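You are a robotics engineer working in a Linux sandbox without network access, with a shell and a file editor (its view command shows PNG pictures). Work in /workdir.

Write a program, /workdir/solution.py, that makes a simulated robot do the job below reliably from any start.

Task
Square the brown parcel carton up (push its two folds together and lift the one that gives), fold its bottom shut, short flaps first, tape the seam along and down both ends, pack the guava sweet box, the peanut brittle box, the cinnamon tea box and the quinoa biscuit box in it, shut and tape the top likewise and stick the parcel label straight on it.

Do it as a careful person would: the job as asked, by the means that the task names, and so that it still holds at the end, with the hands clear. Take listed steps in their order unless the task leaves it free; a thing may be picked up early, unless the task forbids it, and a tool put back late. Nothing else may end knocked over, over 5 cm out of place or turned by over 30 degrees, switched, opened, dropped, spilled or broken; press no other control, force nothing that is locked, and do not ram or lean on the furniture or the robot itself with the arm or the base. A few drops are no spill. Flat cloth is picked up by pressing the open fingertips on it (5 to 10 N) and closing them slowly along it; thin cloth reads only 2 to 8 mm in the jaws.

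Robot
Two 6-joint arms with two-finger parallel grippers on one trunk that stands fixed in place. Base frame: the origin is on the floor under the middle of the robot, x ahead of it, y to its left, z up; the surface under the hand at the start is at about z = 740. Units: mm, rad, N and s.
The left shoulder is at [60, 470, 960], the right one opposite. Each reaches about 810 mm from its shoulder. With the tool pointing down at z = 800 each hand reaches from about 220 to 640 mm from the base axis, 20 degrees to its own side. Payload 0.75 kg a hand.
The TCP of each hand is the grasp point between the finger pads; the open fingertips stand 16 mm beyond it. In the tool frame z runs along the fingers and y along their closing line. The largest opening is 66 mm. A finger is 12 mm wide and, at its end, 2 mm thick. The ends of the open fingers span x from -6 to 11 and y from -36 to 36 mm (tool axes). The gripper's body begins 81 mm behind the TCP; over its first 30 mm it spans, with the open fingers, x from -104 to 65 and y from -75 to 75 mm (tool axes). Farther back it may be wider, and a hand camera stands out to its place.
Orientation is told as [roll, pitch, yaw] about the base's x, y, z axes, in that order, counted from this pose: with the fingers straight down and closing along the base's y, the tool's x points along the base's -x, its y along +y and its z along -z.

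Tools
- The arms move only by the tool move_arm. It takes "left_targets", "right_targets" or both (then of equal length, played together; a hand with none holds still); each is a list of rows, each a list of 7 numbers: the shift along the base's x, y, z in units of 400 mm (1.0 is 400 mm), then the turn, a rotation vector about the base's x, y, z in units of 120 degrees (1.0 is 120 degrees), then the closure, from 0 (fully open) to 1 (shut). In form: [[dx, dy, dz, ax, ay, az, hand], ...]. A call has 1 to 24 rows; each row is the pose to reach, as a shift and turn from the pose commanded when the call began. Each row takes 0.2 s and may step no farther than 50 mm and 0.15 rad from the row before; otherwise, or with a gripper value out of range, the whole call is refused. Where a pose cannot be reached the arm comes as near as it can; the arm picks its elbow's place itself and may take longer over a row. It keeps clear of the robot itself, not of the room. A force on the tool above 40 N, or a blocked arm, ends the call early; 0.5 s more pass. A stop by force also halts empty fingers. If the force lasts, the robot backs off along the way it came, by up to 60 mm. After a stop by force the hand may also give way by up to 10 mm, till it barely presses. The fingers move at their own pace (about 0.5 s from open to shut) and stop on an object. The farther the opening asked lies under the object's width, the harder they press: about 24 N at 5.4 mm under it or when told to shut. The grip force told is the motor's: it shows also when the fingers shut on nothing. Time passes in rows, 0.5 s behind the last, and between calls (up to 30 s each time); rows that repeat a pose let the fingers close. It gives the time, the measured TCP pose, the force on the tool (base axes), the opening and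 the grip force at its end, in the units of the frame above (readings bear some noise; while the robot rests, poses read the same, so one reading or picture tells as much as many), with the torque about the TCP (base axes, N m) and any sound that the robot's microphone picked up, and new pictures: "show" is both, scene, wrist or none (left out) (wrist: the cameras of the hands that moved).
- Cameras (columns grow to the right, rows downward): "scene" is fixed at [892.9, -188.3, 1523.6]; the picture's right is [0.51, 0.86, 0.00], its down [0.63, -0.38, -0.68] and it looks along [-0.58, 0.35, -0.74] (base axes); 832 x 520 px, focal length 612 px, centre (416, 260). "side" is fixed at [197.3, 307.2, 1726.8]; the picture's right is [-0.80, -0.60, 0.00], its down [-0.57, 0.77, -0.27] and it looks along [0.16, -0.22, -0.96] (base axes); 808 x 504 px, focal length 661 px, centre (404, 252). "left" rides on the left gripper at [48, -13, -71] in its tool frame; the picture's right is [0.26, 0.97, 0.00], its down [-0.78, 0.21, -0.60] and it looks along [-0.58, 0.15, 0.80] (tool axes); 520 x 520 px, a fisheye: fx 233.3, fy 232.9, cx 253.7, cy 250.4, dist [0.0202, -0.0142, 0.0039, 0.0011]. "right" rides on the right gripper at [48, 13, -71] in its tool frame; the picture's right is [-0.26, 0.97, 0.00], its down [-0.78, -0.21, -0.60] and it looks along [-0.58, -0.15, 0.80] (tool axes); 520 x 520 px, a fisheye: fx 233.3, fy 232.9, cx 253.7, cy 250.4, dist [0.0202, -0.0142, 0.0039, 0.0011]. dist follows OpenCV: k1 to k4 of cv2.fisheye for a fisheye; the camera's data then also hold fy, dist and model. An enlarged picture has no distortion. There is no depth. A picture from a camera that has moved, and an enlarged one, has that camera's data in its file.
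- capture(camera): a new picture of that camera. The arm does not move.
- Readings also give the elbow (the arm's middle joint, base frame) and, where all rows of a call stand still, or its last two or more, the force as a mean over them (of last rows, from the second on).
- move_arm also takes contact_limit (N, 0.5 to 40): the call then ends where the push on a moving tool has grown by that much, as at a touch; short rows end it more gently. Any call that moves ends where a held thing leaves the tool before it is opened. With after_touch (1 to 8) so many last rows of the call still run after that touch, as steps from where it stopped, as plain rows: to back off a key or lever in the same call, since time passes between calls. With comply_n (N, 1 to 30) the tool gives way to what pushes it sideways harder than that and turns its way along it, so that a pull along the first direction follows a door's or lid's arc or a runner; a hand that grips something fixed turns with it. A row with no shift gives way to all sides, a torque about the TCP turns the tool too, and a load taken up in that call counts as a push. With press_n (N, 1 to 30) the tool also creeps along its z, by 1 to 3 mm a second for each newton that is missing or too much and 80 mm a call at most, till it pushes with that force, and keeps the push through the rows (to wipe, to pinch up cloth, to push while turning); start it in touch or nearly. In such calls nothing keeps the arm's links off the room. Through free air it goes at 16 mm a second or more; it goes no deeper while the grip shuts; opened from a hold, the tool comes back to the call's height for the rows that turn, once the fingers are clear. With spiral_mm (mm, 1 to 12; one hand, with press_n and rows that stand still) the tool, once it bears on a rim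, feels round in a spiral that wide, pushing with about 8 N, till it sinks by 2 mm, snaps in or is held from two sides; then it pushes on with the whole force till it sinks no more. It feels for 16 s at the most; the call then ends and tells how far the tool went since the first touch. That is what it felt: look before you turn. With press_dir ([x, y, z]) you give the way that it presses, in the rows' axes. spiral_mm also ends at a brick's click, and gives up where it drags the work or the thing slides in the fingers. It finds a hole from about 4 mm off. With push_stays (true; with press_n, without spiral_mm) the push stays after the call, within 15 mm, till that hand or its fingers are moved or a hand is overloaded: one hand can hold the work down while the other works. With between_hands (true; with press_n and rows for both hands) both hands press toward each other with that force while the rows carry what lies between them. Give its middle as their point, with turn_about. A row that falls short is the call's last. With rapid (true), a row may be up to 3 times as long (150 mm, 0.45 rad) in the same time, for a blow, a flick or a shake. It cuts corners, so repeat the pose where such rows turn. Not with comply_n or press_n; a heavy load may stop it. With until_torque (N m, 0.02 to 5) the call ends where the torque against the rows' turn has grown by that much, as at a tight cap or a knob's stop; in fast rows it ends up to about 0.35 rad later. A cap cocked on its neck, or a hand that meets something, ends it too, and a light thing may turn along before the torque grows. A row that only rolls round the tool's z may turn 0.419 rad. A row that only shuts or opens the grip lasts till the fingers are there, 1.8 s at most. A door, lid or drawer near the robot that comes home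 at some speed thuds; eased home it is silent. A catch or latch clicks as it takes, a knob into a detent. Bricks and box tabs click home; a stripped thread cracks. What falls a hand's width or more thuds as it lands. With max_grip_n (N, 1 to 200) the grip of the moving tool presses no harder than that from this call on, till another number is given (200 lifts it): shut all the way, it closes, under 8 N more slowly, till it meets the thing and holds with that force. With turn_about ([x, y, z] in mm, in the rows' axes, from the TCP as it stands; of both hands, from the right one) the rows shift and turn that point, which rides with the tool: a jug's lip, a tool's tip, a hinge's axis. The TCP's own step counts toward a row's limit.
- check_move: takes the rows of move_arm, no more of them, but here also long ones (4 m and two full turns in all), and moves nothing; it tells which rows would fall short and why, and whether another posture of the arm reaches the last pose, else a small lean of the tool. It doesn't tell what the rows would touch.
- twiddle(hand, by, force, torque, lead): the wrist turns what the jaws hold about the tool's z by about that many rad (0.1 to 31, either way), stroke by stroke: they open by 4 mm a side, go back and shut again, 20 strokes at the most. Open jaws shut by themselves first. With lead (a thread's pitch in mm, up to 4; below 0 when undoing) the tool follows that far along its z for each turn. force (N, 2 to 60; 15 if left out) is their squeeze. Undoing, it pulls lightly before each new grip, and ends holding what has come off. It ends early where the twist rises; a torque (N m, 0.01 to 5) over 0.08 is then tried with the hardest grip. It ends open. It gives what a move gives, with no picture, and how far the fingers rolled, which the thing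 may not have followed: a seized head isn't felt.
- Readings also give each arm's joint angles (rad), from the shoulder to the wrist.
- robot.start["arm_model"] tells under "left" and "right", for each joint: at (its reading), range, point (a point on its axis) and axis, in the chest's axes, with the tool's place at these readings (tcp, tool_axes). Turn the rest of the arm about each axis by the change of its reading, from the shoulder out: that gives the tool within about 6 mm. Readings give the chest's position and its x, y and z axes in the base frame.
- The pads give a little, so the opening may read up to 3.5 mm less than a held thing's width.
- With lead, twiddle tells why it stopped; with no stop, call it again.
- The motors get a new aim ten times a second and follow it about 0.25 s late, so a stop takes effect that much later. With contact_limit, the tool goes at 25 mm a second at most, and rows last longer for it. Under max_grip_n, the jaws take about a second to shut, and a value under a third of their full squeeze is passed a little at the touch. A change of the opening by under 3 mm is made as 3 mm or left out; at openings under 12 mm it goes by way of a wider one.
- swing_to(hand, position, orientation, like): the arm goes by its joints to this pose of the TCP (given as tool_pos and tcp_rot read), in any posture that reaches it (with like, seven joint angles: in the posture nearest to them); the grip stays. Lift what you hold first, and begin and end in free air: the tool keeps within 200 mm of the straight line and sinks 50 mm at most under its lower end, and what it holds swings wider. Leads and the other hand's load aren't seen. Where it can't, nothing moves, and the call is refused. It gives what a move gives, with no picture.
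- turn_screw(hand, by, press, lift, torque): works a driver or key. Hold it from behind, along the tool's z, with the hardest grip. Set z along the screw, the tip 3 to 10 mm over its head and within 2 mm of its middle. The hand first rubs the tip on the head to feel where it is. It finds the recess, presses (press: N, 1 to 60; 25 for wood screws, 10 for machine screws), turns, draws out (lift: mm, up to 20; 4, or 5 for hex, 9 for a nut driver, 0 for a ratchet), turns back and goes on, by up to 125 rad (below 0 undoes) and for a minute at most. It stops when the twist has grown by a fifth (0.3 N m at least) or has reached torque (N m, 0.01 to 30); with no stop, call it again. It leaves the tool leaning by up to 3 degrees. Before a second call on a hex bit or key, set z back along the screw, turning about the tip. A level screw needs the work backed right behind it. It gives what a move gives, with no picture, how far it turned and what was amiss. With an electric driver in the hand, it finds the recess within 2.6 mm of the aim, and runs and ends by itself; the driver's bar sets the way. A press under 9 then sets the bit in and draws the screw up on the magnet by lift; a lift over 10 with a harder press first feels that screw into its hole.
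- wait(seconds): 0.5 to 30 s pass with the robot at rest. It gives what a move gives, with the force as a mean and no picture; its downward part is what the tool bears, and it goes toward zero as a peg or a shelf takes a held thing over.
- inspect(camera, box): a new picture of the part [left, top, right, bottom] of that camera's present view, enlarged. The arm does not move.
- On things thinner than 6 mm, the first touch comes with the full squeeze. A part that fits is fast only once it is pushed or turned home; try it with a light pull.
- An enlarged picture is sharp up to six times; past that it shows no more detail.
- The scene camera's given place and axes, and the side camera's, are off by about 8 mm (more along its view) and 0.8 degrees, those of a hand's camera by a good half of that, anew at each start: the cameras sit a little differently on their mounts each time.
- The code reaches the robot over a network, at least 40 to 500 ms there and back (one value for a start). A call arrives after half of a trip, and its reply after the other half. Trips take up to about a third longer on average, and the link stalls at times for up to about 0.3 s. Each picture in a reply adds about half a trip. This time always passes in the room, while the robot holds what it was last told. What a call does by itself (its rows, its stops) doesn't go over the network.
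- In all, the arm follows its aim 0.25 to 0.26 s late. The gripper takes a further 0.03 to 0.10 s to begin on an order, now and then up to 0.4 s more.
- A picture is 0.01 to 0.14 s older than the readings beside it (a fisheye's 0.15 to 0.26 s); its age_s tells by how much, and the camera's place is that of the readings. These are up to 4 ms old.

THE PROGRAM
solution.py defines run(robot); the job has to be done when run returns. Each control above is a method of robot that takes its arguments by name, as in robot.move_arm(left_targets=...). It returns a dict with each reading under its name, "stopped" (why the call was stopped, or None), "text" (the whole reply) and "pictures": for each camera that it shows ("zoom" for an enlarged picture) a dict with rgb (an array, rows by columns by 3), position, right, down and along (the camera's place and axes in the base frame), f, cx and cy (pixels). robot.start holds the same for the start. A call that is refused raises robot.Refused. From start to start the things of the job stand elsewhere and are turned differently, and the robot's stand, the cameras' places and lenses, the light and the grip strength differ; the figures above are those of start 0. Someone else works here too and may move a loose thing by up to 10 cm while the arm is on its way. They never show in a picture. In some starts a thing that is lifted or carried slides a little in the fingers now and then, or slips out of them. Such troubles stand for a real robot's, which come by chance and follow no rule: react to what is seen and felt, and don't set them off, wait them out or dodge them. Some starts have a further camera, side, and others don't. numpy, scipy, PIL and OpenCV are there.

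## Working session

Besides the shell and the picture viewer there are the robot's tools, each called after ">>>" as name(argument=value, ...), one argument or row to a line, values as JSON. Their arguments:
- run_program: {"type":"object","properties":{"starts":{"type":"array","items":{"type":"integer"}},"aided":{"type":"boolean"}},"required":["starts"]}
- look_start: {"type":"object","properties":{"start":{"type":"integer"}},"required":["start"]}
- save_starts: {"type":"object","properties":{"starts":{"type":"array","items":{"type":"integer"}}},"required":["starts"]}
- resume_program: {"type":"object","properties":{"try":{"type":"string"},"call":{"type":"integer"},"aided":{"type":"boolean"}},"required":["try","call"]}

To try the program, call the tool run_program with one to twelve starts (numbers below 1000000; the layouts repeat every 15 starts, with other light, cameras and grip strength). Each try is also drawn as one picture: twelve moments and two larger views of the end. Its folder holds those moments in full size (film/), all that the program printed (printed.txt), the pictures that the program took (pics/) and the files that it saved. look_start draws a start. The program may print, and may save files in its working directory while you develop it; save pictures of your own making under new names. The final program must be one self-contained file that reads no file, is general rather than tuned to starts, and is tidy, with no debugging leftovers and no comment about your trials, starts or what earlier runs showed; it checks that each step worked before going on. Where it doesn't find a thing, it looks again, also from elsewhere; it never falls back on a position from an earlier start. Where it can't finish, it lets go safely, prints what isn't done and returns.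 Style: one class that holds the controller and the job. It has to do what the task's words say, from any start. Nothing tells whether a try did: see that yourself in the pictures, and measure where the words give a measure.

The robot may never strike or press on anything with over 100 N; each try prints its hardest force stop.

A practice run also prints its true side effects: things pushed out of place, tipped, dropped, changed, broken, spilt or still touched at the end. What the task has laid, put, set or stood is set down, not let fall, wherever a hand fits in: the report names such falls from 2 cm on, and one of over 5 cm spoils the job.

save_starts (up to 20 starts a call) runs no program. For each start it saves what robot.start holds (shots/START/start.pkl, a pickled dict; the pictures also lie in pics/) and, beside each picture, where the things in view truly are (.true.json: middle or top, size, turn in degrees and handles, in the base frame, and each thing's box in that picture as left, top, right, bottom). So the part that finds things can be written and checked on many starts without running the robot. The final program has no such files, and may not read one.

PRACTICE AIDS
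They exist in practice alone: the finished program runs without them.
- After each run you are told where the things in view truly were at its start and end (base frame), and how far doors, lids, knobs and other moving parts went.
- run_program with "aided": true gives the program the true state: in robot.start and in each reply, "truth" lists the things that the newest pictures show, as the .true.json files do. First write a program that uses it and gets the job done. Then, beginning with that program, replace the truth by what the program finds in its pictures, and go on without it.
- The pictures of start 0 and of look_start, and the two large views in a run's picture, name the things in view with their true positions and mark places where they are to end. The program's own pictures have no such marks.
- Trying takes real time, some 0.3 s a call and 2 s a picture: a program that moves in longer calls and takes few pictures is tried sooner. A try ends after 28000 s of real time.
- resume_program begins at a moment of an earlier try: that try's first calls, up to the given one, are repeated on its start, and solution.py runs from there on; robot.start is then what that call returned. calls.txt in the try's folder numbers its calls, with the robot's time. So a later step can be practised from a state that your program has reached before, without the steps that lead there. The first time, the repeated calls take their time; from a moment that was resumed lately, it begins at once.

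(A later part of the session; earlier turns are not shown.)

View /workdir/v/rbox.png

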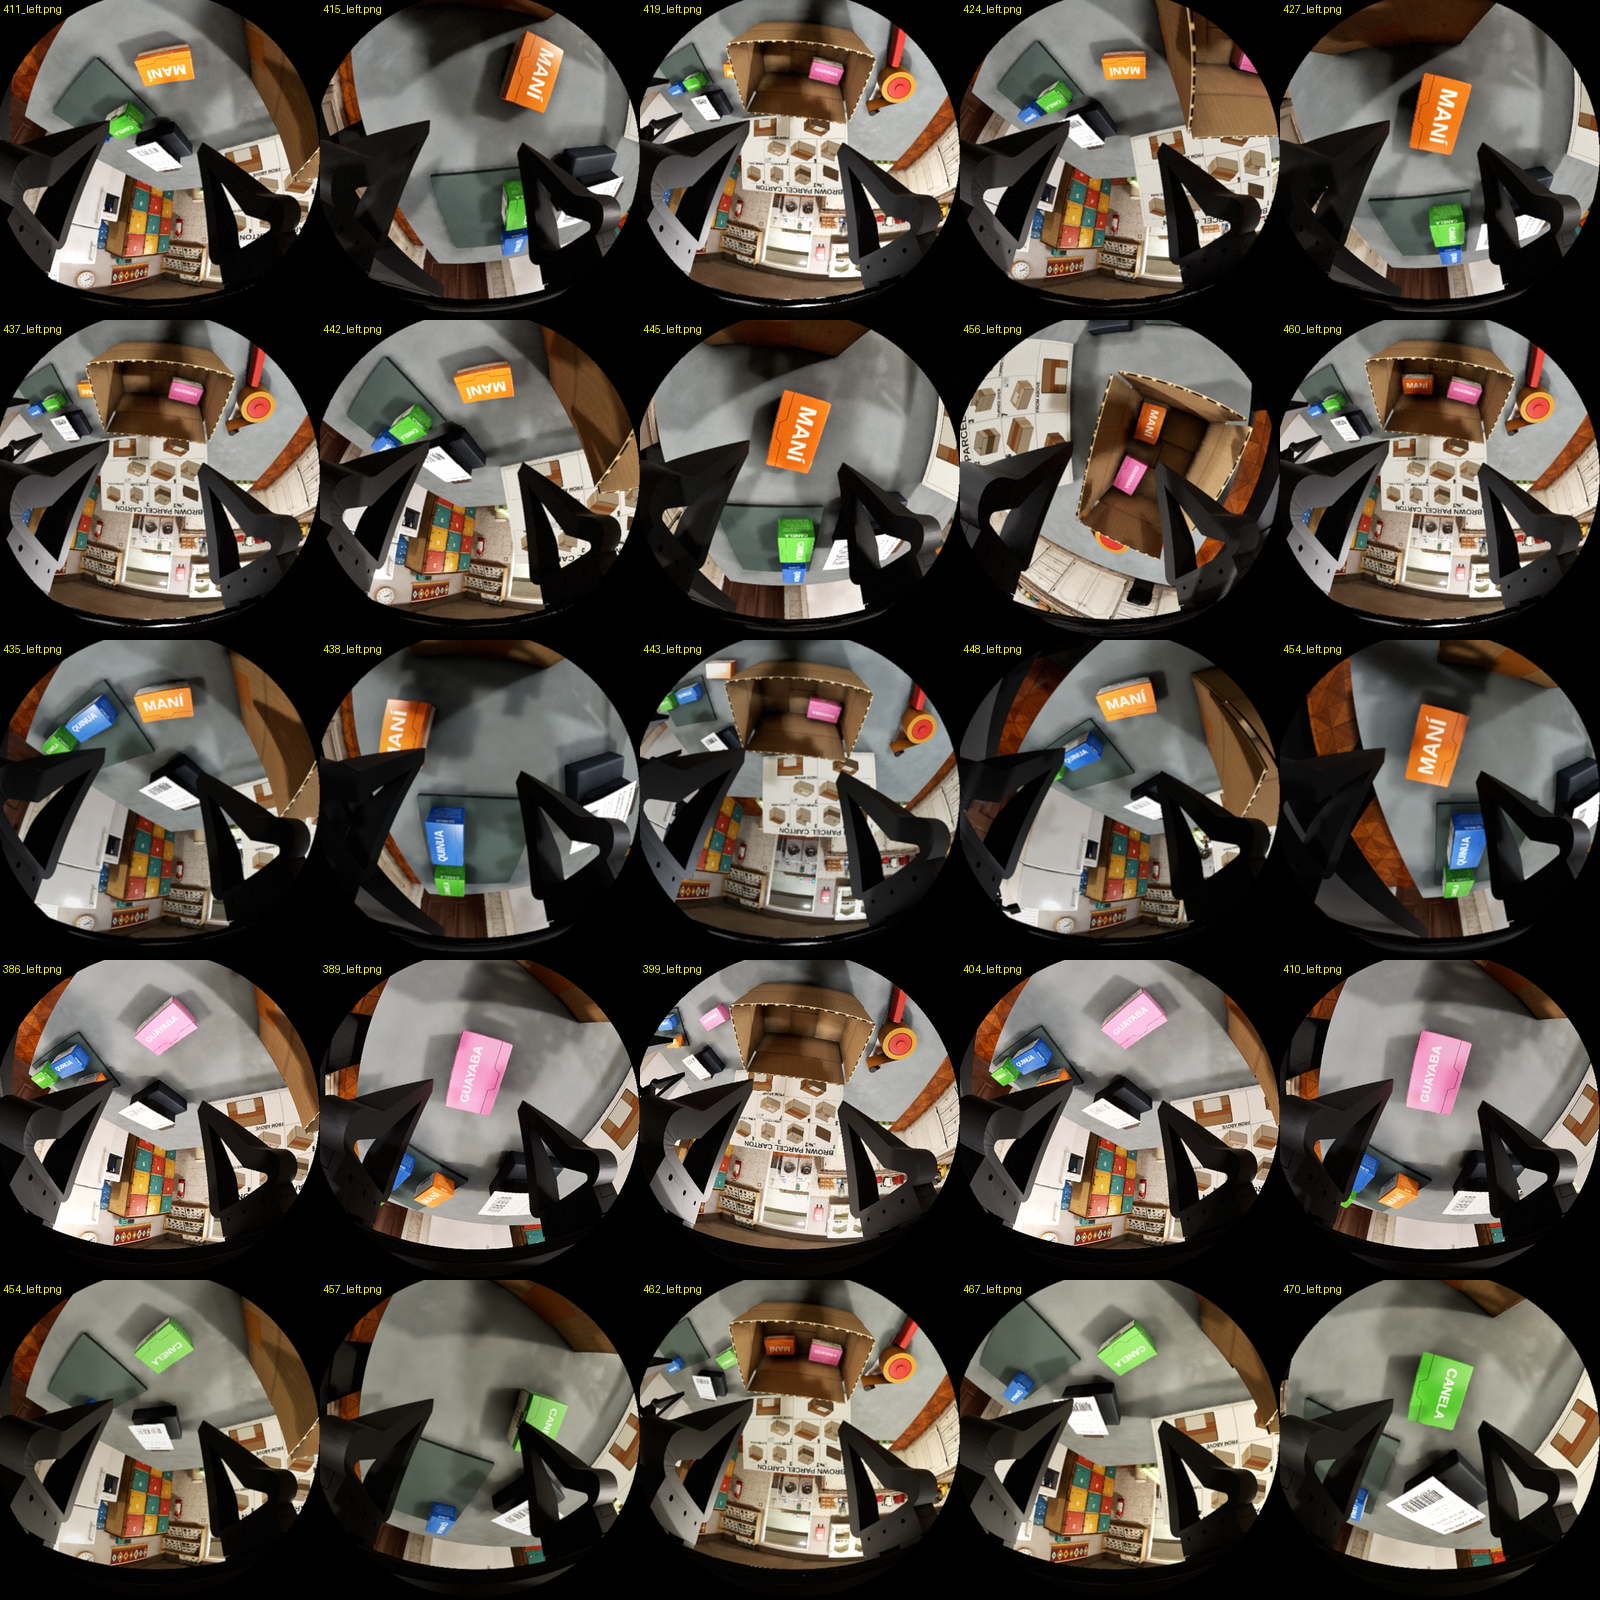

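View /workdir/v/rbox2.png

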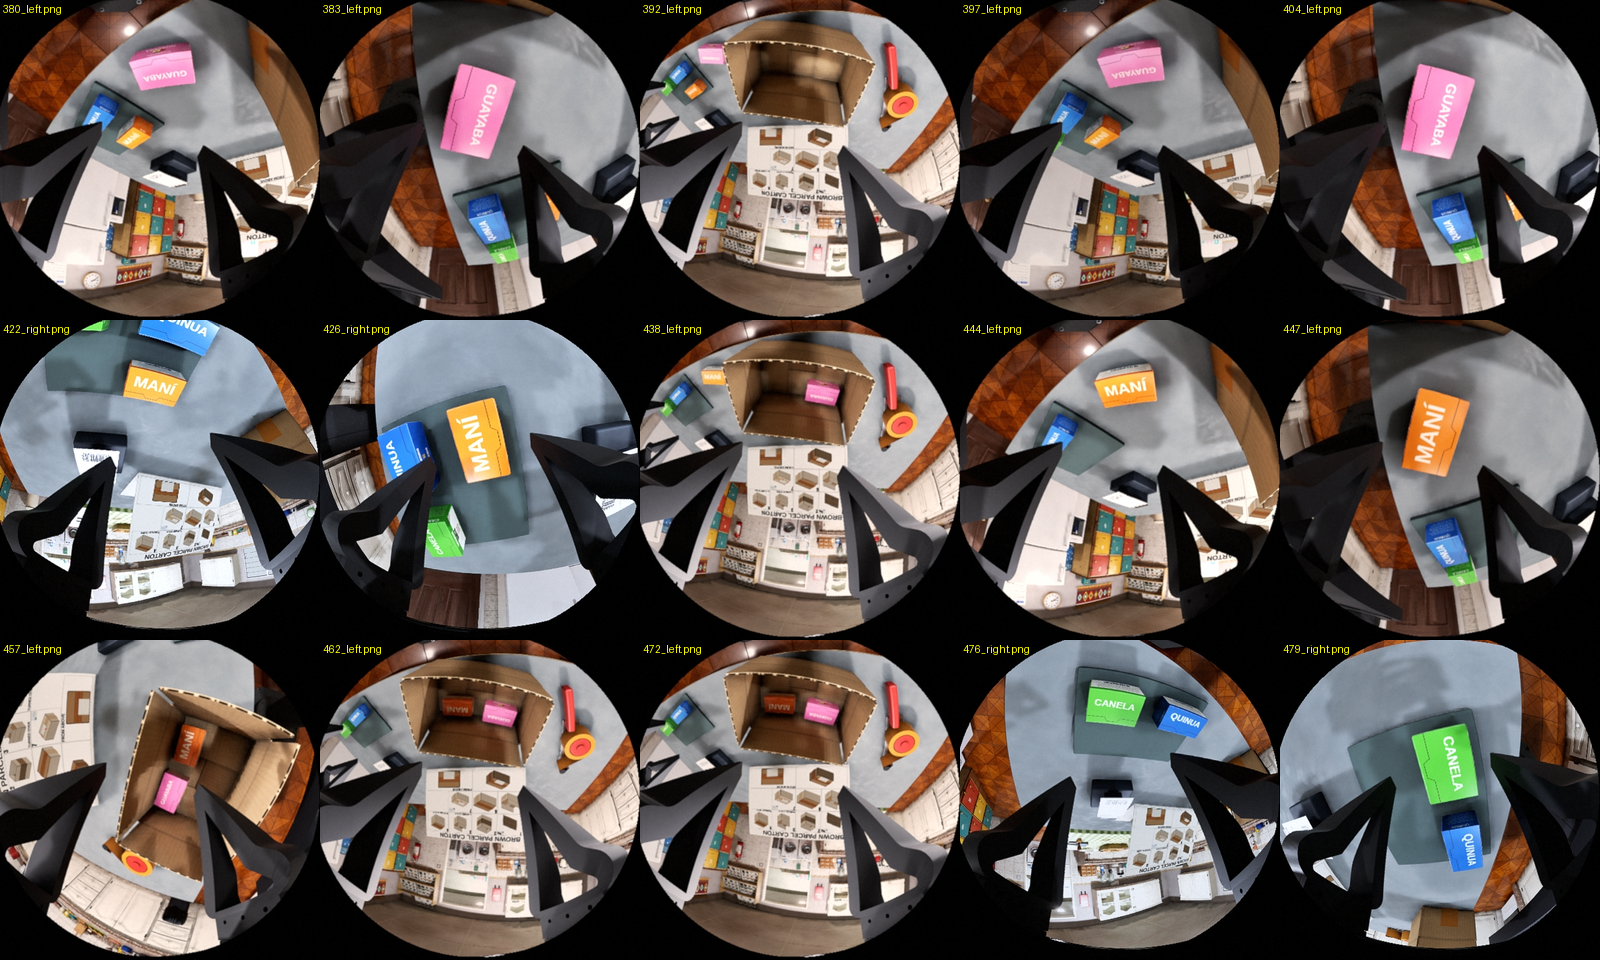

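```bash
cd /workdir && cmp solution.py runs/098_start97/solution.py && cmp solution.py runs/098_start102/solution.py && echo "solution.py is the file that ran" && python3 -m py_compile solution.py && echo compiles && grep -n -E "open\(|pickle|truth|imread|imwrite|np\.load|np\.save" solution.py; echo "file access check done"
```

```text
solution.py is the file that ran
compiles
file access check done
```

View /workdir/runs/098_start97/film.png

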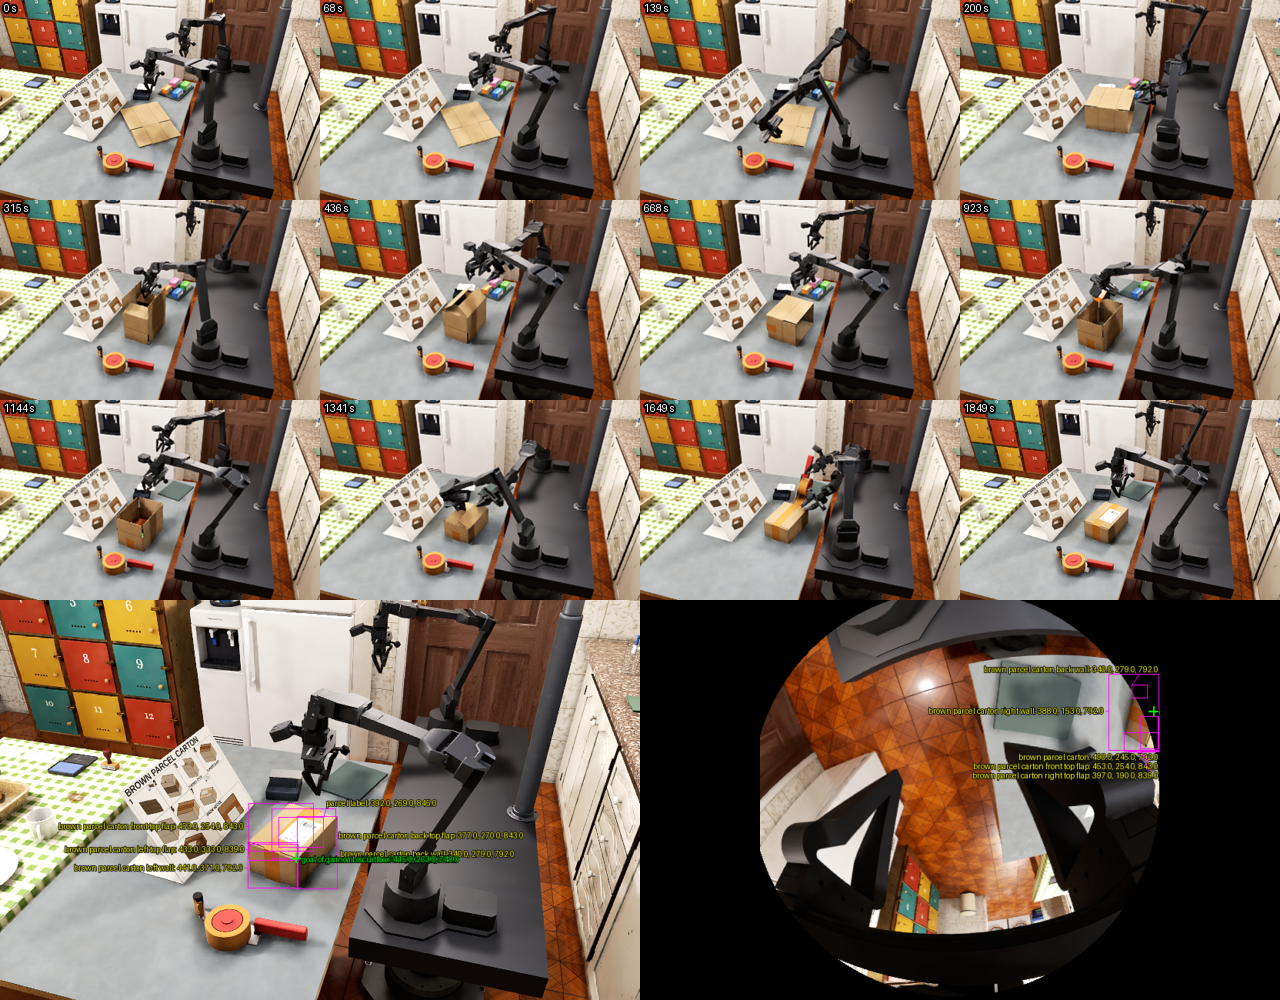

